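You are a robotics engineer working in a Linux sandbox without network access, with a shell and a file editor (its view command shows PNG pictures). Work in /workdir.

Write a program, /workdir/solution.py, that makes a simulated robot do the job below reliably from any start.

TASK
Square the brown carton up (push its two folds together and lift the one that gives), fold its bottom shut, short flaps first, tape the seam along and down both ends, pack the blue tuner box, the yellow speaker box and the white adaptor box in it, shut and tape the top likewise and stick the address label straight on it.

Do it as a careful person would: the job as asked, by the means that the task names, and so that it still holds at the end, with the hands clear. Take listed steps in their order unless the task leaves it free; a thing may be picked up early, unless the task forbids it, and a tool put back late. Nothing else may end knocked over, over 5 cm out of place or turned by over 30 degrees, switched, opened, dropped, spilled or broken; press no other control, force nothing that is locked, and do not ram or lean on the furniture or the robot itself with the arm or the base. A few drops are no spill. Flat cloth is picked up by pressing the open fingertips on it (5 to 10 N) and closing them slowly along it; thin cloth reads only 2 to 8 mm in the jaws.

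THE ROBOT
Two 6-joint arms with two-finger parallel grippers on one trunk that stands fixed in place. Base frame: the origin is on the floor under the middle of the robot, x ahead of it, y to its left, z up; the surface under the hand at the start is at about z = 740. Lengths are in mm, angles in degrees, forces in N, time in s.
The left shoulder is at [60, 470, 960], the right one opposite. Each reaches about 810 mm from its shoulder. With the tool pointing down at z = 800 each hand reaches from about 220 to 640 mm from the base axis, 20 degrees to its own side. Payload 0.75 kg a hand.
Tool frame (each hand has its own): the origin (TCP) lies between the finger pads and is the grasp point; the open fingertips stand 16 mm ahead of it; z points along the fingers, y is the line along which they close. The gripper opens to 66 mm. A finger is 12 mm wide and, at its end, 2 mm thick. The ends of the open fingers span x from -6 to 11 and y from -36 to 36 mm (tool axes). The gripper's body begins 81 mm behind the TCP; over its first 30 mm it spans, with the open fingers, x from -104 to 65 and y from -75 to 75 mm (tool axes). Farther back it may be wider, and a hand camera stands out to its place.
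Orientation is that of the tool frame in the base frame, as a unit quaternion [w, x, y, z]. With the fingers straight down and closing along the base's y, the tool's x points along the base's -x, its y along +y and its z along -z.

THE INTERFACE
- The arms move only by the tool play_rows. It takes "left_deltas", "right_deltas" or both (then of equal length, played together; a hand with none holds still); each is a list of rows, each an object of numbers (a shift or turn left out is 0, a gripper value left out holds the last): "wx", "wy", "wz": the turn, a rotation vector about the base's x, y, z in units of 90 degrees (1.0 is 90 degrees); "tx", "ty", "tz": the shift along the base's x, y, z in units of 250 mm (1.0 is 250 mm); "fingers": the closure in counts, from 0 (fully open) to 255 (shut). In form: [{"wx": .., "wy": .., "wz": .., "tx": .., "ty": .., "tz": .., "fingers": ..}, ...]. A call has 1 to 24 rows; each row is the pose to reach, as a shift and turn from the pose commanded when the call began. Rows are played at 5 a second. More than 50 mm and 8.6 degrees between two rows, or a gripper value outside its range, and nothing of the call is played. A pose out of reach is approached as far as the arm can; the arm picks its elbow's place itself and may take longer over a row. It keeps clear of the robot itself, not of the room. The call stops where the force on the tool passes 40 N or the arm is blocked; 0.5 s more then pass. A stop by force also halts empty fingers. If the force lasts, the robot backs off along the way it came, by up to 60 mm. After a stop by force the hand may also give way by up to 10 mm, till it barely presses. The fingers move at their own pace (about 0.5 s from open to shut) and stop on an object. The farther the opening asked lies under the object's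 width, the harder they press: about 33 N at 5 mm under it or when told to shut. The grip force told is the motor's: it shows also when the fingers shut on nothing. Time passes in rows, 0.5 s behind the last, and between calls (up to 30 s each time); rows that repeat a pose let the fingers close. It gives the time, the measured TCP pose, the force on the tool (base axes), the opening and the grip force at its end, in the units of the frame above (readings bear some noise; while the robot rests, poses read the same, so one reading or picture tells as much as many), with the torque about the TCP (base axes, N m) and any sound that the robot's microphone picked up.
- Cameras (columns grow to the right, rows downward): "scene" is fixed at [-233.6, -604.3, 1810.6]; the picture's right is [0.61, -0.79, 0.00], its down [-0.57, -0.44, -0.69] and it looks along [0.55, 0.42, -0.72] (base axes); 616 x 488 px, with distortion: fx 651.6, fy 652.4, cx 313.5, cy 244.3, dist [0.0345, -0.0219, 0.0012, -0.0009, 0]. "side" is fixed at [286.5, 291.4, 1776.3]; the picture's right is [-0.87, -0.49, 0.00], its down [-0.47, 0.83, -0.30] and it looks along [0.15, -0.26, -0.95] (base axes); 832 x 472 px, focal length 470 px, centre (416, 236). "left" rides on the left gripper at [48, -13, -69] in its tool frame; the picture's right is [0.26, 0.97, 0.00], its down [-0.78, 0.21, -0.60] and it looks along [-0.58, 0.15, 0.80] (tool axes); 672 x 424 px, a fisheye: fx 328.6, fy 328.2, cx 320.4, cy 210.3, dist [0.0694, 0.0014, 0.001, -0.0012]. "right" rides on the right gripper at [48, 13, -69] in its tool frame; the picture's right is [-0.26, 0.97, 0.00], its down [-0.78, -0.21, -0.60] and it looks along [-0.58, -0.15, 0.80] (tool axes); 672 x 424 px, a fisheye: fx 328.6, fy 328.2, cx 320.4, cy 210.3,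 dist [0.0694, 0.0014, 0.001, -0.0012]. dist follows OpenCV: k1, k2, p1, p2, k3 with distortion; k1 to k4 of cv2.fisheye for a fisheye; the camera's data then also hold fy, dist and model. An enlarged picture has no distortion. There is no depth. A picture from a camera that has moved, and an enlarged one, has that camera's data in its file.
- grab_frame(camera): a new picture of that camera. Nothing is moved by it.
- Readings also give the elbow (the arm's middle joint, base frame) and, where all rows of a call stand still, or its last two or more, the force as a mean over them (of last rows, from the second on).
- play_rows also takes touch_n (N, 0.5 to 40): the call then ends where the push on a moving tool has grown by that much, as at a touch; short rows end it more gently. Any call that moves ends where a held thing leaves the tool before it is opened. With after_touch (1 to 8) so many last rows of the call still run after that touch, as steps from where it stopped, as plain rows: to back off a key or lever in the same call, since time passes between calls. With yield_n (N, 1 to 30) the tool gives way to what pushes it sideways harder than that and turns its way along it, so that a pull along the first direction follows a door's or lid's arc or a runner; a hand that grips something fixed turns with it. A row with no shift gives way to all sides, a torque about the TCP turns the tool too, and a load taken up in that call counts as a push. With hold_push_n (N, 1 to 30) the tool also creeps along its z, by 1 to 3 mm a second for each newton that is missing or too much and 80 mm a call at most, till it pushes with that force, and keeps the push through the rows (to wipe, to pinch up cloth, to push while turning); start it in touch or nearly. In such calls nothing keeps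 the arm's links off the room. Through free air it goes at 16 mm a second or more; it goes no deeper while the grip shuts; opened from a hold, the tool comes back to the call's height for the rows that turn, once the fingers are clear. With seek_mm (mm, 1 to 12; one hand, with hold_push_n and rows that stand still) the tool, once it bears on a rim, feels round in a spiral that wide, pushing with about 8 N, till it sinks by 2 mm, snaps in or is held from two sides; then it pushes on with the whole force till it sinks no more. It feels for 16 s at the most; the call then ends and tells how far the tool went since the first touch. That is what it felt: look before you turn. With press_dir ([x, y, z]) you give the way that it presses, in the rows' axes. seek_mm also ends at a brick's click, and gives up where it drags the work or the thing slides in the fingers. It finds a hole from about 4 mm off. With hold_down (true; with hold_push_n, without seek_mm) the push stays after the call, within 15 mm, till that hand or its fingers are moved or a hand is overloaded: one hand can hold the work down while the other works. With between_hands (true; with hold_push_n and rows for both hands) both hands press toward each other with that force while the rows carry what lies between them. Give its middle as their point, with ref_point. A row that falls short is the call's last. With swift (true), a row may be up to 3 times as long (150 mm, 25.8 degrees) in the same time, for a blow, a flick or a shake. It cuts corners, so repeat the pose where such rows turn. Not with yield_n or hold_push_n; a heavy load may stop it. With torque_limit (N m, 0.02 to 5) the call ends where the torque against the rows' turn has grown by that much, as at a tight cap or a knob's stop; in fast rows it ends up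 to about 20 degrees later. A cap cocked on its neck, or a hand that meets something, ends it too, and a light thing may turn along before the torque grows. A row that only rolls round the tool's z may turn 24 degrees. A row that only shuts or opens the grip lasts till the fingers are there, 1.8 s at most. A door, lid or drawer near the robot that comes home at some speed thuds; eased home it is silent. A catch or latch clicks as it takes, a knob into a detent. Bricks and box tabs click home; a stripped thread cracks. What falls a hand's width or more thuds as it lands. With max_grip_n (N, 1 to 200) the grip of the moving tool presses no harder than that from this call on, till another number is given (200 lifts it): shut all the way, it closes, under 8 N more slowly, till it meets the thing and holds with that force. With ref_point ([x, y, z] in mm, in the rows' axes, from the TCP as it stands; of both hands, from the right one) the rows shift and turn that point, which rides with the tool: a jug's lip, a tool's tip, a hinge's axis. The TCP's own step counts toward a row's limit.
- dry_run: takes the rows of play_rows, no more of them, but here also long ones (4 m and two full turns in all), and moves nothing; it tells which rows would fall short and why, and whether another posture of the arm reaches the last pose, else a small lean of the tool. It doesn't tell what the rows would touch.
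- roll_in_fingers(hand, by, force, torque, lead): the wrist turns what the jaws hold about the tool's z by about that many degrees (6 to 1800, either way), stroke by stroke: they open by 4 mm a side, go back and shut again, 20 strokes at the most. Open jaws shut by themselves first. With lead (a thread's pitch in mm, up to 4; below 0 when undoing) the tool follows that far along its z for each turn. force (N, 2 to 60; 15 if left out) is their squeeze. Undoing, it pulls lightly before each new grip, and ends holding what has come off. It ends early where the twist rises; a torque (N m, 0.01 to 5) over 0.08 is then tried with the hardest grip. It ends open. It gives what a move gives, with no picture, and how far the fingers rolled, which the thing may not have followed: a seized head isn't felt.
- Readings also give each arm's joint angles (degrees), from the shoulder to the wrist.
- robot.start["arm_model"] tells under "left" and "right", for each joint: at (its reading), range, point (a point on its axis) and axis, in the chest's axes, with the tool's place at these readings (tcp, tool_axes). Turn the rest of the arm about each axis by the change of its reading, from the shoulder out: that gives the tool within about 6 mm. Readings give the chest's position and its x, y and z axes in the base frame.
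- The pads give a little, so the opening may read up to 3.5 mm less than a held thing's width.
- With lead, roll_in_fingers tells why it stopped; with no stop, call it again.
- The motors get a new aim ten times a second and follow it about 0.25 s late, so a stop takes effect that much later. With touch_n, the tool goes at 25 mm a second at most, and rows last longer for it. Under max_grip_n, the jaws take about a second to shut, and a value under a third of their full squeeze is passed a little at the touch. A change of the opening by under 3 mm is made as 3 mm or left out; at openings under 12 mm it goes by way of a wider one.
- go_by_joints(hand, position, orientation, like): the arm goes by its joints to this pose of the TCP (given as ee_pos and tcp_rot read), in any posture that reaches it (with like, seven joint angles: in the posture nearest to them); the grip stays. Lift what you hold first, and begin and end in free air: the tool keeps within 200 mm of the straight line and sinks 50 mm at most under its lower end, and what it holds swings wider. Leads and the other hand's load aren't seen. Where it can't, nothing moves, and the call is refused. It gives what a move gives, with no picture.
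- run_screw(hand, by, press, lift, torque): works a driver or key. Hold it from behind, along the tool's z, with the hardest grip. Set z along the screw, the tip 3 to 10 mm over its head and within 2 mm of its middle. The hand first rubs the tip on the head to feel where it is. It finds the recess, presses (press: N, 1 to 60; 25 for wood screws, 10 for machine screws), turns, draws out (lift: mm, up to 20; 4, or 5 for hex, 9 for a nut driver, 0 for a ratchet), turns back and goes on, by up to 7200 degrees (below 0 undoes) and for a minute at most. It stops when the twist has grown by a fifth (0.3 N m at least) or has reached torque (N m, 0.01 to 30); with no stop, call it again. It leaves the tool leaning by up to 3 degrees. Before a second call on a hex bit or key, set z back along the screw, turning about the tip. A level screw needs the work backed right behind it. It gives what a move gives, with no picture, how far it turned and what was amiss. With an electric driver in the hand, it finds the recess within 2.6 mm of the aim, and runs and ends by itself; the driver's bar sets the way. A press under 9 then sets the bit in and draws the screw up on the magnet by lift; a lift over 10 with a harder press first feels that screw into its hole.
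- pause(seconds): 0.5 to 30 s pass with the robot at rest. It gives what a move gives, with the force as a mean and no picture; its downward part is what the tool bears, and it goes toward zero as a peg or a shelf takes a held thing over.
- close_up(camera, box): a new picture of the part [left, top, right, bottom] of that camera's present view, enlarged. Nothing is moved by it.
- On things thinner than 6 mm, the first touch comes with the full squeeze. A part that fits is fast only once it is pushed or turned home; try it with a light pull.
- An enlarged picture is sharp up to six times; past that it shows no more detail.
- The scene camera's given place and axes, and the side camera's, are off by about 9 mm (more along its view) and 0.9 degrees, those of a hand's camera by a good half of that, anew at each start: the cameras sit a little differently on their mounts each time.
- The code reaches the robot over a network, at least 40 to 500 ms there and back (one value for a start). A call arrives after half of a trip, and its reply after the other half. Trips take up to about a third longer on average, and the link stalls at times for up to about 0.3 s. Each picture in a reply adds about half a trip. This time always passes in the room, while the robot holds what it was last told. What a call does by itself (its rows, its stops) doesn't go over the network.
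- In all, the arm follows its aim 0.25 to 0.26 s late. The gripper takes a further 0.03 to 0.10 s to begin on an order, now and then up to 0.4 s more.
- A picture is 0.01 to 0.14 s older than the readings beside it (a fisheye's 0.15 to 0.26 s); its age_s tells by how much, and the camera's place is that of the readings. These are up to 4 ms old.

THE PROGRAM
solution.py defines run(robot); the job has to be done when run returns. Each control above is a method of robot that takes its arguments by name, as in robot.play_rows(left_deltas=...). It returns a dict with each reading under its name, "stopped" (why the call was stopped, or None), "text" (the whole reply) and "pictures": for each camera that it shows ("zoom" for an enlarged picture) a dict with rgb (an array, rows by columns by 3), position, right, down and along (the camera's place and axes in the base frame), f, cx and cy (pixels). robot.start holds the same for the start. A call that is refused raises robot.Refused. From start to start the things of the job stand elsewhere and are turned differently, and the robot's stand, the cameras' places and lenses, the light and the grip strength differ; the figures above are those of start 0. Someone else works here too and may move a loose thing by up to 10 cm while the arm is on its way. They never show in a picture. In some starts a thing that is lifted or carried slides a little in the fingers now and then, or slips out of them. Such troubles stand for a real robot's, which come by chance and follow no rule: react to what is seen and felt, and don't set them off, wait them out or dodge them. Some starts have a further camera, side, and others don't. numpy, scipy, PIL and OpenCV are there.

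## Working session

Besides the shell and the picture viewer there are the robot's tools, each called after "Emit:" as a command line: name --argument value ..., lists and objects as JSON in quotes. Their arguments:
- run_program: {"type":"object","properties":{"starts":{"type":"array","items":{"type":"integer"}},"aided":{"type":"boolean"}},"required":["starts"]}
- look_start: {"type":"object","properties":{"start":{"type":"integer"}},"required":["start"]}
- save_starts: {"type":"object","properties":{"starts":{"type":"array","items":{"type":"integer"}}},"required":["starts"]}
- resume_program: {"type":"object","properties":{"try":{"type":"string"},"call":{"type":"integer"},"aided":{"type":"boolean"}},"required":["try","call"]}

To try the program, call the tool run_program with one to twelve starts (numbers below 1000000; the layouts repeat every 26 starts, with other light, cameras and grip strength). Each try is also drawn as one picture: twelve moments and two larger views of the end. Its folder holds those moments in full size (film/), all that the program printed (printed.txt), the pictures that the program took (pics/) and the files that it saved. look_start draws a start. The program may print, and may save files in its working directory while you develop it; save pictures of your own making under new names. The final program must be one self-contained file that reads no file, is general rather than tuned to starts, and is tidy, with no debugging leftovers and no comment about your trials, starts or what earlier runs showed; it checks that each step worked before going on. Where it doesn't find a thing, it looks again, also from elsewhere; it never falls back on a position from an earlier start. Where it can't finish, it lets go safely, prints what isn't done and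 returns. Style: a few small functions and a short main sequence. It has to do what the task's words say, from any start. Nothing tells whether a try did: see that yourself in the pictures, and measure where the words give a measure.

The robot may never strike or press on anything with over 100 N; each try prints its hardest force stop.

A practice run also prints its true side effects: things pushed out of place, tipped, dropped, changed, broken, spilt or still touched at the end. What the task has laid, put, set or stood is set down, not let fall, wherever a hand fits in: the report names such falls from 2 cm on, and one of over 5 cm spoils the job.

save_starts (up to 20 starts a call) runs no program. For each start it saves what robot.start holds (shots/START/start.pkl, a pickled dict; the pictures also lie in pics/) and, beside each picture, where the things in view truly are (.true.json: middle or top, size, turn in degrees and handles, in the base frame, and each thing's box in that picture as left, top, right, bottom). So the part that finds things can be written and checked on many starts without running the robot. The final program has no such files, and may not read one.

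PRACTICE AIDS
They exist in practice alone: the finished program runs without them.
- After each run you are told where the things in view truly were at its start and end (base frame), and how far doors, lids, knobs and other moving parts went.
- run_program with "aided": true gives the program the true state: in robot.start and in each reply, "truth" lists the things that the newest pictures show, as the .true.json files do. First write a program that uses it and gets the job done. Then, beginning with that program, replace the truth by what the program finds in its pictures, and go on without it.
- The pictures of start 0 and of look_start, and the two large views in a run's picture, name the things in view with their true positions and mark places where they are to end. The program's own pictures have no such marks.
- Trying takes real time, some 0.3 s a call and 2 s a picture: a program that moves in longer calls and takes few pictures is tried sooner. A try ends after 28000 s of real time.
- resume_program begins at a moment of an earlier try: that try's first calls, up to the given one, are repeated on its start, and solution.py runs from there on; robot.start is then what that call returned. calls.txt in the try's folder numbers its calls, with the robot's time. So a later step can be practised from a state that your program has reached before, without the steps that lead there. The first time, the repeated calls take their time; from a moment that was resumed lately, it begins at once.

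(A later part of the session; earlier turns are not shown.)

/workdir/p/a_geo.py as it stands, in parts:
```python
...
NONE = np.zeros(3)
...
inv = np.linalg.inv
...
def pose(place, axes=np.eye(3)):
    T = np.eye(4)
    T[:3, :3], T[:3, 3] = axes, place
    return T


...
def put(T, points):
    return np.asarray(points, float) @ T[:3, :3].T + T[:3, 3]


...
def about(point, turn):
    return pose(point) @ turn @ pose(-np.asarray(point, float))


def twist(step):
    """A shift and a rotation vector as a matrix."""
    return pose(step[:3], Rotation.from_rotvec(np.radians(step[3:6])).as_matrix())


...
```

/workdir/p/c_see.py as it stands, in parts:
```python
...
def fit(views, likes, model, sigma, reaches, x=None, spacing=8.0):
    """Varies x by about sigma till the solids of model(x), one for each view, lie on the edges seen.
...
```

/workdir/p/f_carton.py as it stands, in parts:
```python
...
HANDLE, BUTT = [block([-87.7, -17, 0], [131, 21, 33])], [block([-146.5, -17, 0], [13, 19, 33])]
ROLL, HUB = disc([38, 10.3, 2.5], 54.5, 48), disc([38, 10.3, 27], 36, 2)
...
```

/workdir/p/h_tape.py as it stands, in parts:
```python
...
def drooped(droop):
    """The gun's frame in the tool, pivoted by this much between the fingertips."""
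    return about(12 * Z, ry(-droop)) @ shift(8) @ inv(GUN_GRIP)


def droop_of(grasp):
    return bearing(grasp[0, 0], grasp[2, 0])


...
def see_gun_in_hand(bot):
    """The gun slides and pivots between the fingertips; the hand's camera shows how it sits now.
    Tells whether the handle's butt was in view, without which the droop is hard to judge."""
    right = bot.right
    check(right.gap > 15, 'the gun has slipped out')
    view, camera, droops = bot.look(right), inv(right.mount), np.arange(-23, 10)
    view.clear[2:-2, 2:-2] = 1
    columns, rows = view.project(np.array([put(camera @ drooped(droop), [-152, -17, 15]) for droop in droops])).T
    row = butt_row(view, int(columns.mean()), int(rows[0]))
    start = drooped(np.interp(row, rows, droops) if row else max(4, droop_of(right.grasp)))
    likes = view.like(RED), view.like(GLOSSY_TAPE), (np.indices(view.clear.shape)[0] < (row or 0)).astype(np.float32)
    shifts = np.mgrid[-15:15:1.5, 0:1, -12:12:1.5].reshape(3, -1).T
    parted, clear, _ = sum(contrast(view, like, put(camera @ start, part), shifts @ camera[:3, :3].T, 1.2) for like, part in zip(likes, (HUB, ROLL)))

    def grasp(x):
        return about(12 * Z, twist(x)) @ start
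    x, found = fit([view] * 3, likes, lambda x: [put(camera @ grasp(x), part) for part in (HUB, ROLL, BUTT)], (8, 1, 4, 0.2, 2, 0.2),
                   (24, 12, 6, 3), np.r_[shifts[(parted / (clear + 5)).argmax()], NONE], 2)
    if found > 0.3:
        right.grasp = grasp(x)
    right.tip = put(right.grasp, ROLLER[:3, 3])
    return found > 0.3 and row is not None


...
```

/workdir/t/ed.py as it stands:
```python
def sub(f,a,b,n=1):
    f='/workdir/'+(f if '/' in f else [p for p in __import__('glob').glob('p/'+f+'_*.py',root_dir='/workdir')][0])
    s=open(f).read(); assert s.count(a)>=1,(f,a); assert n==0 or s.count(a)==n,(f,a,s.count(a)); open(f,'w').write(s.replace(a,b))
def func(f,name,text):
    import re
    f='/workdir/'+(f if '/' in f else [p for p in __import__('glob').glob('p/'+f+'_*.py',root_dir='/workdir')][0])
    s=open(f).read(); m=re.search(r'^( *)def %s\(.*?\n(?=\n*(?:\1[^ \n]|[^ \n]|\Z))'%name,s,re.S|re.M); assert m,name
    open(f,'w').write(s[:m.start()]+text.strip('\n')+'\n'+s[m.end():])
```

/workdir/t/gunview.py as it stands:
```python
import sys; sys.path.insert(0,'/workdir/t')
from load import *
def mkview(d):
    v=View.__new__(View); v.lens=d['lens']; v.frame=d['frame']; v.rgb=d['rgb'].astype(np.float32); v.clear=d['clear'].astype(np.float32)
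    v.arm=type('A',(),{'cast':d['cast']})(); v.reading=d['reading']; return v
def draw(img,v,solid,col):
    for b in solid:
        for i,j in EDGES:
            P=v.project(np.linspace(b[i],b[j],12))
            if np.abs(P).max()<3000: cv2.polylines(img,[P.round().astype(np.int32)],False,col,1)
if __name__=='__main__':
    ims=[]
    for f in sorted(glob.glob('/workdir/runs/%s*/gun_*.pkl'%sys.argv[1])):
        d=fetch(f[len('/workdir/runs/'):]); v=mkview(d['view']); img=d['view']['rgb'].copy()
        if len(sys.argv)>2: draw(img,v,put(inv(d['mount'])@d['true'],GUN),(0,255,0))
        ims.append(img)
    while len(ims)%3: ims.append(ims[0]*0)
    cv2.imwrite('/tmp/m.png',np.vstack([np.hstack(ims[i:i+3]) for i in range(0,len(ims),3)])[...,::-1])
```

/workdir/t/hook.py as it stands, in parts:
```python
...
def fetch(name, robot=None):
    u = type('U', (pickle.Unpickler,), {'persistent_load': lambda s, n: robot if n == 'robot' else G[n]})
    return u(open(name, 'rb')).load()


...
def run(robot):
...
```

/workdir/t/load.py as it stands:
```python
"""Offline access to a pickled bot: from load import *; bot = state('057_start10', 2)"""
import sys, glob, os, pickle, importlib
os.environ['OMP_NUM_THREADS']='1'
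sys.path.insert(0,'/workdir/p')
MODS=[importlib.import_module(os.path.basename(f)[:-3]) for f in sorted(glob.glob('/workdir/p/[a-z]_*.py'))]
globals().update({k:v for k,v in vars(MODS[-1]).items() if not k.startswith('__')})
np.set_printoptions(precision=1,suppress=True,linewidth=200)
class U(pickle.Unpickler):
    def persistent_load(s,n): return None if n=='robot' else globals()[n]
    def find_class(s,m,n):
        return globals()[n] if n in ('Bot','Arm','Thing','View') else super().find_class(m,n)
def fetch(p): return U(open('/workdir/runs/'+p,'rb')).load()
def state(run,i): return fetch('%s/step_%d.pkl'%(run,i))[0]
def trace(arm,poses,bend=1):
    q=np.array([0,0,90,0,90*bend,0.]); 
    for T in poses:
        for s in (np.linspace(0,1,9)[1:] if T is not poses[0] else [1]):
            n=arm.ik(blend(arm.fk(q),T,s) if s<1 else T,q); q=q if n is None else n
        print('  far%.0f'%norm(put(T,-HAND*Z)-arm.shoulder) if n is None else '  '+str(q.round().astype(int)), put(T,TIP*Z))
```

View /tmp/m.png

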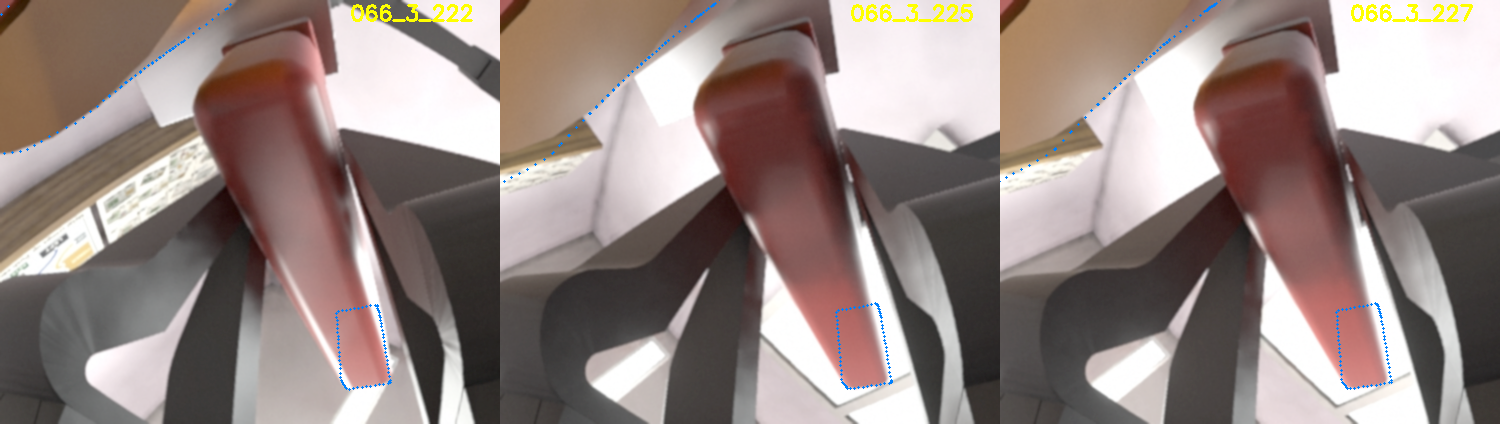

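```bash
cd /workdir; cat > /tmp/e.py <<'E'
import sys; sys.path.insert(0,'/workdir/t')
from ed import *
sub('h','''
    def grasp(x):
        return about(12 * Z, twist(x)) @ start
    x, found = fit([view] * 3, likes, lambda x: [put(camera @ grasp(x), part) for part in (HUB, ROLL, BUTT)], (8, 1, 4, 0.2, 2, 0.2),
                   (24, 12, 6, 3), np.r_[shifts[(parted / (clear + 5)).argmax()], NONE], 2)
    if found > 0.3:
        right.grasp = grasp(x)
''','''
    def refined(start, reaches):
        def model(x):
            return [put(camera @ about(12 * Z, twist(x)) @ start, part) for part in (HUB, ROLL, BUTT)]
        x, found = fit([view] * 3, likes, model, (3, 0.7, 1.5, 0.2, 1.5, 0.2), reaches, spacing=2)
        return about(12 * Z, twist(x)) @ start, found
    kept, fresh = refined(right.grasp, (8, 5, 3)), refined(pose(shifts[(parted / (clear + 5)).argmax()]) @ start, (24, 12, 6, 3))
    grasp, found = fresh if fresh[1] > kept[1] + 0.04 else kept
    if found > 0.3:
        right.grasp = grasp
''')
E
python3 /tmp/e.py; cat > t/guntest.py <<'E'
import sys,time; sys.path.insert(0,'/workdir/t')
from gunview import *
import h_tape
from multiprocessing import Pool
def seq(run):
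    arm=type('A',(),dict(grasp=drooped(0)))(); out=[]
    for f in sorted(glob.glob(run+'/gun_*.pkl')):
        d=fetch(f[len('/workdir/runs/'):]); v=mkview(d['view'])
        if 'lay' in d['where'] or d['gap']>22.3 or d['true'] is None or droop_of(d['true'])>20: continue
        arm.gap,arm.mount=d['gap'],d['mount']; bot=type('B',(),dict(right=arm,look=lambda s,a:v))()
        res=[]; h_tape.fit=lambda *a,**k:(res.append(fit(*a,**k)),res[-1])[1]
        ok=see_gun_in_hand(bot); g=arm.grasp; T=d['true']
        out.append('%s:%.0f%+.0f x%.0f z%.0f f%.0f/%.0f%s'%(f[-7:-4],droop_of(T),droop_of(g)-droop_of(T),*inv(g)[[0,2],3],100*res[0][1],100*res[1][1],'' if ok else '?'))
    return run[14:]+' '+' | '.join(out)
if __name__=='__main__':
    for r in Pool(2).map(seq,sorted(sum([glob.glob('/workdir/runs/%s*'%a) for a in sys.argv[1:]],[]))): print(r)
E
python3 t/guntest.py 061 062 063_start21 063_start3 066 067
```

```text
061_start0 180:8-4 x-50 z0 f5/51? | 183:8-4 x-50 z-0 f43/42?
061_start10 180:2-0 x-45 z-4 f0/58? | 183:-1+1 x-49 z-6 f12/55
061_start18 179:-9+9 x-53 z-4 f0/13? | 182:-8-0 x-48 z-5 f0/50
061_start7 
062_start0 180:2-2 x-53 z-4 f4/19? | 183:2-2 x-53 z-4 f4/14? | 185:2-2 x-53 z-4 f4/13? | 187:2+1 x-47 z-3 f4/51? | 193:2+0 x-55 z-12 f2/34? | 195:2+0 x-55 z-12 f37/32? | 197:2+0 x-55 z-12 f39/37? | 199:2+0 x-55 z-12 f38/38? | 201:2+0 x-55 z-3 f35/50? | 206:1+0 x-55 z-3 f57/48? | 208:1-2 x-56 z-2 f46/45? | 211:2-3 x-56 z-1 f39/34? | 214:1+0 x-55 z-4 f46/33? | 217:1+0 x-55 z-4 f59/39? | 220:-0+0 x-56 z-5 f38/27?
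063_start21 192:-19+19 x-53 z-4 f0/28? | 195:-17+1 x-51 z-2 f0/35 | 197:-17+0 x-52 z-3 f45/40 | 199:-17+0 x-52 z-3 f29/45 | 205:-8-0 x-59 z-2 f1/51 | 207:-8-0 x-59 z-3 f51/49 | 209:-9+0 x-59 z-3 f53/48 | 211:-9+0 x-59 z-3 f46/50 | 213:-9+1 x-59 z-3 f45/47 | 215:-9+1 x-59 z-3 f46/47 | 221:-8-0 x-59 z-2 f44/43 | 223:-8+0 x-59 z-2 f42/37 | 226:-8-0 x-59 z-2 f42/42 | 228:-8-0 x-59 z-2 f43/42 | 230:-8-0 x-59 z-2 f14/14? | 484:-19+1 x-48 z-2 f0/35 | 487:-19+1 x-49 z-2 f41/38 | 489:-19+0 x-49 z-2 f43/40 | 497:-4+0 x-58 z-3 f1/58 | 499:-4+0 x-58 z-3 f58/59 | 501:-4+1 x-58 z-3 f59/59 | 503:-4+0 x-58 z-3 f59/60 | 505:-4+0 x-58 z-3 f61/61 | 507:-4+0 x-58 z-3 f61/62 | 513:-4-0 x-58 z-3 f60/59 | 515:-4-0 x-58 z-3 f60/57 | 518:-4+0 x-58 z-3 f58/58 | 520:-4-0 x-58 z-3 f57/57 | 522:-4+1 x-57 z-1 f45/44
063_start3 193:-19+0 x-47 z-3 f0/39 | 196:-19+0 x-47 z-3 f42/44 | 198:-19+1 x-48 z-3 f41/40 | 200:-18-1 x-48 z-3 f20/17? | 206:-11+0 x-56 z-3 f2/45 | 208:-11+0 x-56 z-3 f48/48 | 210:-11-0 x-56 z-3 f54/56 | 236:-32+22 x-56 z-3 f3/4?
066_start3 185:-6+0 x-51 z-2 f7/59 | 188:-5+0 x-51 z-2 f59/59 | 190:-6+0 x-51 z-2 f62/60 | 192:-6+1 x-51 z-2 f63/60 | 194:-6-0 x-52 z-4 f46/44 | 200:-5+0 x-59 z-3 f13/45 | 202:-5-0 x-59 z-3 f49/45 | 204:-4-1 x-59 z-3 f48/46 | 206:-5-0 x-59 z-3 f46/43 | 208:-5-0 x-59 z-3 f48/48 | 210:-5+0 x-59 z-3 f52/51 | 212:-5+0 x-59 z-3 f47/49 | 214:-5-0 x-59 z-3 f51/46 | 220:-4-1 x-59 z-3 f47/40 | 222:-4-1 x-59 z-3 f43/42 | 225:-4-1 x-59 z-2 f43/30 | 227:-4-1 x-59 z-2 f44/30 | 229:-4-1 x-59 z-2 f43/41
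067_start7 184:-8+1 x-50 z-5 f0/51 | 187:-7-0 x-50 z-5 f51/48 | 189:-7-0 x-50 z-5 f49/51 | 191:-7-0 x-50 z-5 f48/48 | 193:-7-0 x-49 z-5 f52/35 | 199:-7-0 x-57 z-4 f8/49 | 201:-7+1 x-57 z-4 f53/51 | 203:-6-0 x-57 z-4 f51/51 | 205:-7+0 x-57 z-4 f52/50 | 207:-6-0 x-57 z-4 f50/51 | 209:-7+0 x-57 z-4 f50/49 | 211:-7+0 x-57 z-4 f50/49 | 213:-7+0 x-57 z-4 f51/49 | 219:-7+1 x-57 z-4 f52/51 | 221:-6-0 x-58 z-4 f50/51 | 224:-7+0 x-58 z-4 f53/52 | 226:-7+0 x-58 z-4 f51/51 | 228:-6+0 x-58 z-4 f53/52
```

```bash
cd /workdir; sed -i 's/np.mgrid\[-15:15:1.5, 0:1, -12:12:1.5\]/np.mgrid[-15:20:1.0, 0:1, -3:4:1.5]/; s/(3, 0.7, 1.5, 0.2, 1.5, 0.2), reaches/(6, 1, 2.5, 0.2, 2, 0.2), reaches/' p/h_tape.py; python3 t/guntest.py 061 062 063_start9 064 065 066 | cut -c1-700
```

```text
061_start0 180:8-4 x-50 z-0 f5/50? | 183:8-4 x-50 z-0 f43/43?
061_start10 180:2+4 x-43 z-7 f0/53? | 183:-1+1 x-49 z-6 f17/57
061_start18 179:-9+1 x-48 z-5 f0/49 | 182:-8-0 x-48 z-5 f50/51
061_start7 
062_start0 180:2+1 x-48 z-3 f6/38? | 183:2+1 x-48 z-3 f47/43? | 185:2+1 x-48 z-3 f49/43? | 187:2+0 x-48 z-3 f44/42? | 193:2+1 x-55 z-3 f2/46? | 195:2+0 x-56 z-3 f46/45? | 197:2-0 x-56 z-3 f46/49? | 199:2+0 x-56 z-3 f46/46? | 201:2+0 x-55 z-3 f51/53? | 206:1+0 x-55 z-3 f47/52? | 208:1-2 x-56 z-2 f49/46? | 211:2-3 x-56 z-1 f40/34? | 214:1+0 x-56 z-3 f49/36? | 217:1+0 x-55 z-4 f57/38? | 220:-0+0 x-54 z-4 f35/46?
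063_start9 190:-1-0 x-46 z-5 f5/53 | 193:1+0 x-53 z-6 f9/69 | 195:1+0 x-53 z-6 f68/68 | 197:1+0 x-53 z-6 f65/67 | 203:3-1 x-59 z-7 f4/50 | 205:3-0 x-59 z-6 f62/54 | 207:3+0 x-59 z-5 f61/53 | 209:3-0 x-59 z-7 f52/51 | 227:13-11 x-59 z-7 f5/25? | 229:13-11 x-59 z-7 f1/19? | 231:13-10 x-59 z-7 f1/14? | 233:13-10 x-59 z-7 f2/28?
064_start7 183:-14+1 x-49 z-4 f0/45 | 185:-14+1 x-49 z-4 f48/48 | 187:-14+0 x-49 z-4 f46/46 | 189:-14+0 x-49 z-4 f43/46 | 191:-14+0 x-49 z-4 f46/44 | 193:-14+0 x-49 z-4 f44/43 | 195:-14+0 x-49 z-4 f44/43 | 197:-15+1 x-49 z-4 f45/44 | 199:-14+0 x-50 z-4 f46/45 | 201:-14+1 x-50 z-4 f47/47 | 203:-15+1 x-50 z-4 f46/48
065_start21 183:0-0 x-53 z-4 f56/56 | 185:-0+0 x-53 z-4 f60/60 | 187:-0+0 x-53 z-4 f58/59 | 189:-0+1 x-53 z-4 f58/59 | 191:-0+0 x-53 z-4 f57/57 | 193:0-0 x-53 z-4 f55/54 | 195:-2+0 x-53 z-4 f34/36 | 197:-2-0 x-53 z-4 f34/35 | 199:-2-0 x-53 z-4 f37/36 | 201:-2-0 x-53 z-4 f38/36 | 203:-2-0 x-53 z-4 f38/34
066_start3 185:-6+0 x-51 z-2 f8/59 | 188:-5+0 x-51 z-2 f60/60 | 190:-6+0 x-51 z-2 f62/63 | 192:-6+1 x-51 z-2 f62/62 | 194:-6+0 x-51 z-3 f52/52 | 200:-5+0 x-59 z-3 f20/47 | 202:-5-0 x-59 z-3 f47/50 | 204:-4-1 x-59 z-3 f49/50 | 206:-5-0 x-59 z-3 f47/49 | 208:-5-0 x-59 z-3 f48/47 | 210:-5+0 x-59 z-3 f54/51 | 212:-5+0 x-59 z-3 f48/46 | 214:-5-0 x-59 z-3 f48/47 | 220:-4-1 x-60 z-4 f50/44 | 222:-4-1 x-59 z-3 f43/42 | 225:-4-1 x-59 z-3 f44/42 | 227:-4-1 x-59 z-2 f45/41 | 229:-4-1 x-59 z-2 f43/41
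```

```bash
cd /workdir; ls; ls p t; wc -l p/*.py; cat p/a_geo.py p/b_arm.py p/c_see.py
```

```text
dev
p
pics
runs
shots
solution.py
start0
t
p:
a_geo.py
b_arm.py
c_see.py
d_things.py
e_bot.py
f_carton.py
g_flaps.py
h_tape.py
i_pack.py

t:
build.py
cal2.py
col.py
ed.py
fake.py
gunfit.py
guntest.py
gunview.py
h54.py
hook.py
load.py
log.sh
tapelog.sh
th.py
x1.py
x2.py
x3.py
  158 p/a_geo.py
  187 p/b_arm.py
  163 p/c_see.py
  155 p/d_things.py
  168 p/e_bot.py
  225 p/f_carton.py
  197 p/g_flaps.py
  190 p/h_tape.py
   90 p/i_pack.py
 1533 total
"""Squares up a flat carton, shuts and tapes its bottom, packs three boxes, shuts and tapes its top and labels it.

Lengths are in mm, angles in degrees, forces in N. Poses and frames are 4 x 4 matrices in the base frame.
A solid is an array of blocks, a block is its eight corners.
"""
import copy
import itertools
import re

import cv2
import numpy as np
from scipy.optimize import least_squares
from scipy.spatial.transform import Rotation


class Trouble(Exception):
    """A step did not go as it should."""


def check(worked, complaint):
    if not worked:
        raise Trouble(complaint)


# ---------------------------------------------------------------- geometry

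X, Y, Z = np.eye(3)
NONE = np.zeros(3)
TIP = 17.0
CUBE = np.array(list(itertools.product((-0.5, 0.5), repeat=3)))
inv = np.linalg.inv
norm = np.linalg.norm


def cos(angle):
    return np.cos(np.radians(angle))


def sin(angle):
    return np.sin(np.radians(angle))


def bearing(x, y):
    return np.degrees(np.arctan2(y, x))


def wrap(angle, period=360):
    return (angle + period / 2) % period - period / 2


def unit(v):
    return np.asarray(v, float) / norm(v)


def pose(place, axes=np.eye(3)):
    T = np.eye(4)
    T[:3, :3], T[:3, 3] = axes, place
    return T


def shift(x=0.0, y=0.0, z=0.0):
    return pose([x, y, z])


def rx(angle):
    c, s = cos(angle), sin(angle)
    return np.array([[1, 0, 0, 0], [0, c, -s, 0], [0, s, c, 0], [0, 0, 0, 1]])


def ry(angle):
    c, s = cos(angle), sin(angle)
    return np.array([[c, 0, s, 0], [0, 1, 0, 0], [-s, 0, c, 0], [0, 0, 0, 1]])


def rz(angle):
    c, s = cos(angle), sin(angle)
    return np.array([[c, -s, 0, 0], [s, c, 0, 0], [0, 0, 1, 0], [0, 0, 0, 1]])


def level(x, y, z, yaw=0.0):
    return shift(x, y, z) @ rz(yaw)


def yaw_of(T):
    """The turn about the vertical of a frame whose y lies level."""
    return bearing(T[1, 1], -T[0, 1])


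def put(T, points):
    return np.asarray(points, float) @ T[:3, :3].T + T[:3, 3]


def up(T, height):
    return shift(z=height) @ T


def back(T, distance):
    return T @ shift(z=-distance)


def about(point, turn):
    return pose(point) @ turn @ pose(-np.asarray(point, float))


def twist(step):
    """A shift and a rotation vector as a matrix."""
    return pose(step[:3], Rotation.from_rotvec(np.radians(step[3:6])).as_matrix())


def between(A, B):
    """The shift and the rotation vector, in base axes, that lead from one pose to another."""
    return np.r_[B[:3, 3] - A[:3, 3], np.degrees(Rotation.from_matrix(B[:3, :3] @ A[:3, :3].T).as_rotvec())]


def moved(T, step):
    return pose(T[:3, 3] + step[:3], twist(step)[:3, :3] @ T[:3, :3])


def blend(A, B, share):
    return moved(A, share * between(A, B))


def apart(A, B):
    step = between(A, B)
    return norm(step[:3]), norm(step[3:])


def hand(tip, heading=0.0, lean=0.0, roll=0.0):
    """The tool pose with the fingertips at `tip`, pointing down but for `lean` toward `heading`.
    Without roll the fingers close across the heading and the camera trails."""
    return pose(tip) @ rz(heading) @ ry(180 - lean) @ rz(roll) @ shift(z=-TIP)


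def block(centre, size):
    return CUBE * size + centre


def planes(solid):
    """Outward normals and offsets of the blocks' faces."""
    a, b, c = (solid[:, corners] for corners in ([0, 4, 0, 2, 0, 1], [1, 5, 1, 3, 2, 3], [2, 6, 4, 6, 4, 5]))
    normals = np.cross(b - a, c - a)
    normals *= np.sign((normals * (a - solid.mean(1, keepdims=True))).sum(2, keepdims=True)) / norm(normals, axis=2, keepdims=True)
    return normals, (normals * a).sum(2, keepdims=True)


def distance(points, solid):
    """How far at least each point is from the nearest block."""
    normals, offsets = planes(solid)
    return (normals @ points.T - offsets).max(1).min(0)


def first_hit(rays, solid):
    """How far, in its own length, each ray from the origin gets before it meets a block."""
    normals, offsets = planes(solid)
    rate = normals @ rays.T + 1e-12
    reach = offsets / rate
    enter, leave = np.where(rate < 0, reach, 0).max(1), np.where(rate > 0, reach, np.inf).min(1)
    return np.where(enter < leave, enter, np.inf).min(0)
from a_geo import *


# ---------------------------------------------------------------- one arm

LIMITS = np.array([[-174, -103, 3, -174, -104, -174], [174, 69, 177, 174, 125, 174]], float)
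UPPER_ARM, FOREARM, HAND = np.array([59.6, 0, 300]), 300.0, 199.8
PARK = np.array([0, -20, 105, 0, 80, 0.0])
OPEN = 66.0
SAG = np.array([0, 0.173, 0.09, 0.40, 0.186, 0])
STICTION = np.array([0.153, 0.443, 0.45, 0.12, 0.21, 0.146])
STIFFNESS = np.array([135, 320, 330, 140, 300, 20])
HAND_BALLS = np.array([[0, 52, -85, 28], [0, -52, -85, 28], [0, 0, -85, 28], [0, 0, -120, 32], [-82, 0, -118, 40],
                       [50, 0, -76, 24], [0, 0, -165, 42], [0, 0, -205, 45]], float)

HAND_CORNERS = np.array([[0, 76, -100], [0, -76, -100], [-110, 0, -92], [-110, 0, -145]], float)


class Arm:
    """Kinematics of one arm, and the command that takes its soft joints where they are wanted.
    Joint angles are the true ones: the readings plus the offsets that the survey finds."""

    def __init__(self, name, start):
        self.name, self.side = name, 1 if name == 'left' else -1
        self.shoulder = np.array([60, 470 * self.side, 960.0])
        self.offset = np.zeros(6)
        self.take(None)
        self.read(start)
        self.give_in()
        self.command = self.aim(self.q)
        self.mount = self.given_mount = inv(self.fk(self.q)) @ camera_pose(start['pictures'][name])
        self.cast, self.past_fingers = NONE, np.float32(1)

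    def read(self, reply):
        self.reading = np.delete(np.array(reply[self.name + '_joint angles'], float), 2)
        self.gap = reply[self.name + '_finger_gap']

    def take(self, thing, grasp=None, weight=0.0):
        """Notes what the hand holds, that thing's frame in the tool, and its mass."""
        self.holds, self.grasp, self.load, self.tip = thing, grasp, weight, TIP * Z

    def give_in(self):
        """After a stop the robot holds the arm where it has got to."""
        self.q = self.reading + self.offset
        self.command = self.fk(self.reading)
        self.drag, self.push, self.checks = np.zeros(6), NONE, 0

    def chain(self, q):
        """A point on each joint's axis, the axes and the tool pose."""
        m = -self.side
        waist = pose(self.shoulder) @ rz(m * q[0])
        elbow = waist @ ry(q[1]) @ pose(UPPER_ARM) @ ry(q[2] - 90)
        wrist = elbow @ shift(FOREARM) @ rx(m * q[3])
        flange = wrist @ ry(q[4])
        frames = np.array([waist, waist, elbow, wrist, wrist, flange])
        axes = frames[range(6), :3, [2, 1, 1, 0, 1, 0]] * np.array([[m], [1], [1], [m], [1], [m]])
        return frames[:, :3, 3], axes, flange @ rx(m * q[5]) @ shift(HAND) @ ry(90)

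    def fk(self, q):
        return self.chain(q)[2]

    def ik(self, T, near):
        """The joint angles for a tool pose that lie nearest to `near`; None if it is out of reach."""
        m, upper, bend = -self.side, norm(UPPER_ARM), bearing(UPPER_ARM[2], UPPER_ARM[0])
        w = T[:3, 3] - HAND * T[:3, 2] - self.shoulder
        d = norm(w)
        if not 60 < d < upper + FOREARM - 0.5:
            return None
        waist = bearing(w[0], w[1])
        lift = bearing(w[2], norm(w[:2])) - np.degrees(np.arccos((upper ** 2 + d * d - FOREARM ** 2) / (2 * upper * d))) - bend
        elbow = np.degrees(np.arccos((d * d - upper ** 2 - FOREARM ** 2) / (2 * upper * FOREARM))) + bend
        W = (rz(waist) @ ry(lift + elbow - 90)).T[:3, :3] @ (T @ ry(-90))[:3, :3]
        options = np.array([[m * waist, lift, elbow, m * bearing(-s * W[2, 0], s * W[1, 0]),
                             s * bearing(W[0, 0], norm(W[0, 1:])), m * bearing(s * W[0, 2], s * W[0, 1])] for s in (1, -1)])
        options = near + wrap(options - near)
        return options[np.abs(options - near).sum(1).argmin()]

    def line(self, q, goal, rows):
        """Joint angles along a straight line to a pose, or along a line in joint space; None if a limit is met."""
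        if goal.ndim == 1:
            return list(np.linspace(q, goal, rows + 1)[1:])
        start, path = self.fk(q), []
        for i in range(rows):
            q = self.ik(blend(start, goal, (i + 1) / rows), q)
            if q is None or (q < LIMITS[0]).any() or (q > LIMITS[1]).any():
                return None
            path.append(q)
        return path

    def follow(self, poses, bend=1):
        """Joint angles at short steps through these poses, the wrist bent this way all along; None if there are none."""
        start = self.ik(poses[0], np.array([0, 0, 90, 0, 90, 0.0]))
        if start is None:
            return None
        if start[4] * bend < 0:
            start = start * [1, 1, 1, 1, -1, 1] + [0, 0, 0, 180, 0, 180]
        path = [wrap(start)]
        for T in poses:
            far, angle = apart(self.fk(path[-1]), T)
            line = self.line(path[-1], T, int(max(far / 40, angle / 10)) + 1)
            if line is None or min(q[4] * bend for q in line) < 6:
                return None
            path += line

    def ease(self, poses, bend=1):
        """By about how many degrees the joints keep off their limits, a straight wrist and a straight elbow along
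        these poses, and by how many mm the hand keeps off the platform that the robot stands on."""
        path = self.follow(poses, bend)
        if path is None:
            return -np.inf
        corners = np.concatenate([put(self.fk(q - self.offset), HAND_CORNERS) for q in path])
        return min((path - LIMITS[0]).min(), (LIMITS[1] - path).min(), (path[:, 4] * bend).min() - 6, path[:, 2].min() - 22,
                   np.maximum(corners[:, 0] - 186, corners[:, 2] - 838).min())

    def torques(self, q):
        """What the arm's weight, its load and the wanted push put on each joint, in N m."""
        points, axes, tool = self.chain(q)

        def of(place, force):
            return (axes * np.cross(place - points, force)).sum(1) / 1000
        down = -9.81 * Z
        weight = (of(0.25 * points[1] + 0.75 * points[2], 0.79 * down) * [1, 1, 0, 0, 0, 0]
                  + of(0.38 * points[2] + 0.62 * points[3], 0.73 * down) * [1, 1, 1, 0, 0, 0] + of(put(tool, -75 * Z), 0.955 * down))
        return weight, of(tool[:3, 3], self.load * down), of(put(tool, self.tip), self.push)

    def aim(self, q):
        """The pose to command so that the joints come to rest at q."""
        weight, load, push = self.torques(q)
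        friction = (STICTION + [0, 0.087 * abs(weight[1] + load[1]), 0, 0, 0, 0]) * self.drag
        return self.fk(q - self.offset - SAG * weight + friction + np.degrees((push - load) / STIFFNESS))

    def rows(self, path, pushes, gap):
        """The rows for one call along these joint angles."""
        origin, rows = self.command, []
        for q, self.push in zip(path, pushes):
            self.drag, self.q = np.clip(self.drag + (q - self.q) / 0.15, -1, 1), q
            goal = self.aim(q)
            far, angle = apart(self.command, goal)
            self.command = blend(self.command, goal, 1 / max(1, far / 49.5, angle / 8.5))
            step = between(origin, self.command) / [250, 250, 250, 90, 90, 90]
            rows.append(dict(zip(('tx', 'ty', 'tz', 'wx', 'wy', 'wz'), step.tolist())))
            if gap is not None:
                rows[-1]['fingers'] = round(255 * (1 - gap / OPEN))
        return rows

    def check_command(self):
        """In free air, what the arm misses its goal by is mostly an error in the command that it is thought to hold."""
        self.checks += 1
        self.command = moved(self.command, between(self.fk(self.q - self.offset), self.fk(self.reading)) * max(1 / self.checks, 0.25))

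    def at(self):
        return self.fk(self.reading + self.offset)

    def goal(self):
        return self.fk(self.q)

    def balls(self, q):
        """Spheres (x, y, z, radius) that cover the forearm, the hand and what it holds."""
        points, _, tool = self.chain(q)
        fingers = [[0, s * (self.gap / 2 + y), z, r] for s in (1, -1) for y, z, r in ((1, 11, 7), (7, -12, 15), (13, -45, 27))]
        local = np.vstack([fingers, HAND_BALLS])
        if self.holds:
            local = np.vstack([local, np.c_[put(self.grasp, self.holds.balls[:, :3]), self.holds.balls[:, 3]]])
        forearm = np.linspace(points[2], points[3], 6)[:-1]
        return np.vstack([np.c_[put(tool, local[:, :3]), local[:, 3]], np.c_[forearm, [45] * 5]])

    def to(self, *goals, gap=None, push=None):
        """An order for Bot.move: poses or joint angles to pass, the fingers' gap, and the force to end with."""
        return self, goals, gap, push


def easiest(plans, ease, enough=12):
    """The first of these plans that is easy enough, else the easiest."""
    best, chosen = -np.inf, None
    for plan in plans:
        if ease(plan) > best:
            best, chosen = ease(plan), plan
        if best >= enough:
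            break
    check(chosen is not None, 'a pose is out of reach')
    return chosen


def camera_pose(picture):
    u, _, v = np.linalg.svd(np.column_stack([picture['right'], picture['down'], picture['along']]))
    return pose(picture['position'], u @ v)
from b_arm import *


# ---------------------------------------------------------------- seeing

EDGES = np.array([(i, i | bit) for i in range(8) for bit in (1, 2, 4) if not i & bit])

# A colour is a range of tones (log red/green, log green/blue, log brightness) from lit to shaded, and a tolerance.
BROWN = (0.20, 0.31, 5.0), (0.33, 0.55, 4.0), (0.09, 0.14, 1.2)
BLUE = (-0.31, -0.34, 4.9), (-0.48, -0.47, 4.2), (0.13, 0.12, 0.9)
YELLOW = (0.16, 0.8, 5.1), (0.2, 1.1, 4.4), (0.1, 0.25, 1.0)
WHITE = (0.01, 0.03, 5.6), (0.02, 0.06, 4.9), (0.09, 0.09, 0.35)
PAPER = (0.01, 0.01, 5.7), (0.01, 0.01, 5.3), (0.09, 0.07, 0.35)
RED = (0.5, 0.0, 4.9), (1.05, 0.12, 4.2), (0.25, 0.14, 1.0)
TAPE = (0.38, 0.68, 4.9), (0.43, 0.82, 4.2), (0.1, 0.18, 1.0)
GLOSSY_TAPE = (0.3, 0.22, 4.6), (0.46, 0.8, 4.1), (0.11, 0.16, 1.0)
GREEN = (-0.30, 0.12, 4.8), (-0.38, 0.15, 4.2), (0.12, 0.1, 1.0)


def sample(image, pixels):
    flat = pixels.astype(np.float32).reshape(-1, 2)
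    padded = np.pad(flat, ((0, 1000 - len(flat) % 1000), (0, 0))).reshape(-1, 1000, 2)
    values = cv2.remap(image, padded, None, cv2.INTER_LINEAR)
    return values.reshape(-1, *image.shape[2:])[:len(flat)].reshape(pixels.shape[:-1] + image.shape[2:])


class View:
    """A hand camera's picture, with the joint readings that it was taken at."""

    def __init__(self, picture, arm, other):
        self.arm, self.lens = arm, {key: picture[key] for key in ('f', 'fy', 'cx', 'cy', 'dist')}
        self.reading = arm.ik(camera_pose(picture) @ inv(arm.given_mount), arm.reading)
        if self.reading is None:
            self.reading = arm.reading
        self.rgb = cv2.GaussianBlur(picture['rgb'].astype(np.float32), (0, 0), 0.7)
        self.others = other.balls(other.reading + other.offset)
        self.settle()

    def settle(self):
        """Works out where the camera truly was, and masks what the robot hides."""
        self.frame = self.arm.fk(self.reading + self.arm.offset) @ self.arm.mount
        self.clear = np.pad(np.ones(np.subtract(self.rgb.shape[:2], 4), np.float32), 2) * self.arm.past_fingers
        for centre, radius in zip(self.local(self.others[:, :3]), self.others[:, 3]):
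            if centre[2] > 0:
                cv2.circle(self.clear, self.project(centre).astype(int).tolist(), int(1.3 * radius * self.lens['f'] / norm(centre)), 0, -1)

    def local(self, points):
        return put(inv(self.frame), points)

    def project(self, points):
        """Pixels of points in the camera's own frame."""
        k, lens = self.lens['dist'], self.lens
        radius = np.hypot(points[..., 0], points[..., 1]) + 1e-9
        angle = np.arctan2(radius, points[..., 2])
        square = np.minimum(angle, 1.5) ** 2
        scale = angle * (1 + square * (k[0] + square * (k[1] + square * (k[2] + square * k[3])))) / radius
        return points[..., :2] * scale[..., None] * [lens['f'], lens['fy']] + [lens['cx'], lens['cy']]

    def shows(self, points):
        """For each point, whether it lies in the picture and the robot doesn't hide it."""
        return sample(self.clear, self.project(self.local(points))) > 0.99

    def tones(self):
        log = np.log(self.rgb + 8)
        return np.stack([log[..., 0] - log[..., 1], log[..., 1] - log[..., 2], log.mean(2)], 2) - self.arm.cast

    def like(self, *colours):
        """For each pixel, from 0 to 1, how well it matches one of these colours."""
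        tones, best = self.tones(), 0
        for lit, shaded, tolerance in colours:
            off, span = (tones - lit) / tolerance, np.subtract(shaded, lit) / tolerance
            off -= np.clip(off @ span / (span @ span), 0, 1)[..., None] * span
            best = np.maximum(best, np.exp(-(off ** 2).sum(2)))
        return best.astype(np.float32)


def on_edges(solid, spots):
    corners = solid.reshape(-1, 3)
    first, second, share = spots
    return corners[first] + (corners[second] - corners[first]) * share[:, None]


def outline(view, solid, spacing):
    """Spots on the outline of a solid in the camera's frame, with their pixels and outward normals."""
    corners = solid.reshape(-1, 3)
    ends = (EDGES + 8 * np.arange(len(solid))[:, None, None]).reshape(-1, 2)
    counts = np.round(norm(corners[ends[:, 0]] - corners[ends[:, 1]], axis=1) / spacing).astype(int)
    spots = (*np.repeat(ends, counts, 0).T, np.concatenate([(np.arange(n) + 0.5) / max(n, 1) for n in counts]))
    points = on_edges(solid, spots)
    aside = np.cross(points, corners[spots[1]] - corners[spots[0]])
    aside *= norm(points, axis=1, keepdims=True) / (norm(aside, axis=1, keepdims=True) + 1e-9) / view.lens['f']
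    hit = np.array([np.isfinite(first_hit(points + pixels * aside, solid)) for pixels in (-2, -0.3, 0.3, 2)])
    keep = (hit[0] == hit[1]) & (hit[2] == hit[3]) & (hit[1] != hit[2])
    points, aside = points[keep], (aside * np.where(hit[1], 1, -1)[:, None])[keep]
    pixels = view.project(points)
    normals = view.project(points + aside) - pixels
    return tuple(part[keep] for part in spots), pixels, normals / norm(normals, axis=1, keepdims=True)


def find_edges(view, like, solid, reach, spacing):
    """Where the picture has an edge of the right colour within `reach` pixels of the outline."""
    spots, pixels, normals = outline(view, solid, spacing)
    steps = np.arange(-reach - 3, reach + 3.01, 0.5)
    lines = pixels[:, None] + normals[:, None] * steps[:, None]
    alike, clear, rgb = sample(like, lines), sample(view.clear, lines), sample(view.rgb, lines)
    strength = (norm(rgb[:, 8:-4] - rgb[:, 4:-8], axis=2) * np.clip(alike[:, :-12] - alike[:, 12:], 0, 1)
                * clear[:, :-12] * clear[:, 12:])
    best = strength.argmax(1)
    good = np.nonzero((strength.max(1) > 5) & (best > 0) & (best < strength.shape[1] - 1))[0]
    before, peak, after = (strength[good, best[good] + i] for i in (-1, 0, 1))
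    offsets = steps[6 + best[good]] + 0.25 * (before - after) / (before - 2 * peak + after - 1e-9)
    visible = (sample(view.clear, pixels) > 0.99).sum()
    return tuple(part[good] for part in spots), pixels[good] + normals[good] * offsets[:, None], normals[good], visible


def misses(view, solid, edges):
    spots, pixels, normals, _ = edges
    return ((view.project(on_edges(solid, spots)) - pixels) * normals).sum(1)


def adjust(views, model, edges, x, sigma, scale):
    """Least squares on the edges found, with little weight on those that miss by more than `scale` pixels."""
    def cost(x):
        off = np.concatenate([misses(*each) for each in zip(views, model(x), edges)]) / scale
        return np.r_[0.5 * np.sign(off) * np.sqrt(np.log1p(off ** 2)), x / sigma]
    return least_squares(cost, x, x_scale=sigma, max_nfev=12).x


def fit(views, likes, model, sigma, reaches, x=None, spacing=8.0):
    """Varies x by about sigma till the solids of model(x), one for each view, lie on the edges seen.
    Gives x and the share of the visible outline that was found."""
    sigma = np.array(sigma, float)
    x = np.zeros(len(sigma)) if x is None else x
    for reach in reaches:
        edges = [find_edges(*each, reach, spacing) for each in zip(views, likes, model(x))]
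        x = adjust(views, model, edges, x, sigma, max(0.7, reach / 5))
    found = sum((np.abs(misses(*each)) < 2).sum() for each in zip(views, model(x), edges))
    return x, found / max(sum(each[3] for each in edges), 25)


def contrast(view, like, solid, shifts, cell):
    """For each shift of the solid, how much of its outline parts this colour from another, and how much is in view."""
    spots, _, normals = outline(view, solid, max(cell, 1.5) * 1.5)
    points = on_edges(solid, spots)
    pixels = view.project(points + shifts[:, None])
    across = normals * (1 + 0.7 * cell * view.lens['f'] / norm(points, axis=1, keepdims=True))
    clear = sample(view.clear, pixels - across) * sample(view.clear, pixels + across)
    return np.array([((sample(like, pixels - across) - sample(like, pixels + across)) * clear).sum(1), clear.sum(1), clear.sum(1) * 0 + len(points)])


def search(views, likes, solid, frame, span, turns, cell):
    """The level shift and turn of a frame at which the solid stands out best."""
    steps = np.arange(-int(span / cell), int(span / cell) + 1) * cell
    shifts = np.array([(x, y, 0) for x in steps for y in steps])
    best = -np.inf, frame
    for turn in turns:
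        turned = about(frame[:3, 3], rz(turn)) @ frame
        parted, clear, whole = sum(contrast(view, like, view.local(put(turned, solid)), shifts @ view.frame[:3, :3], cell)
                                   for view, like in zip(views, likes))
        score = parted / (clear + 0.2 * whole + 1)
        if score.max() > best[0]:
            best = score.max(), pose(shifts[score.argmax()]) @ turned
    return best[1]
```

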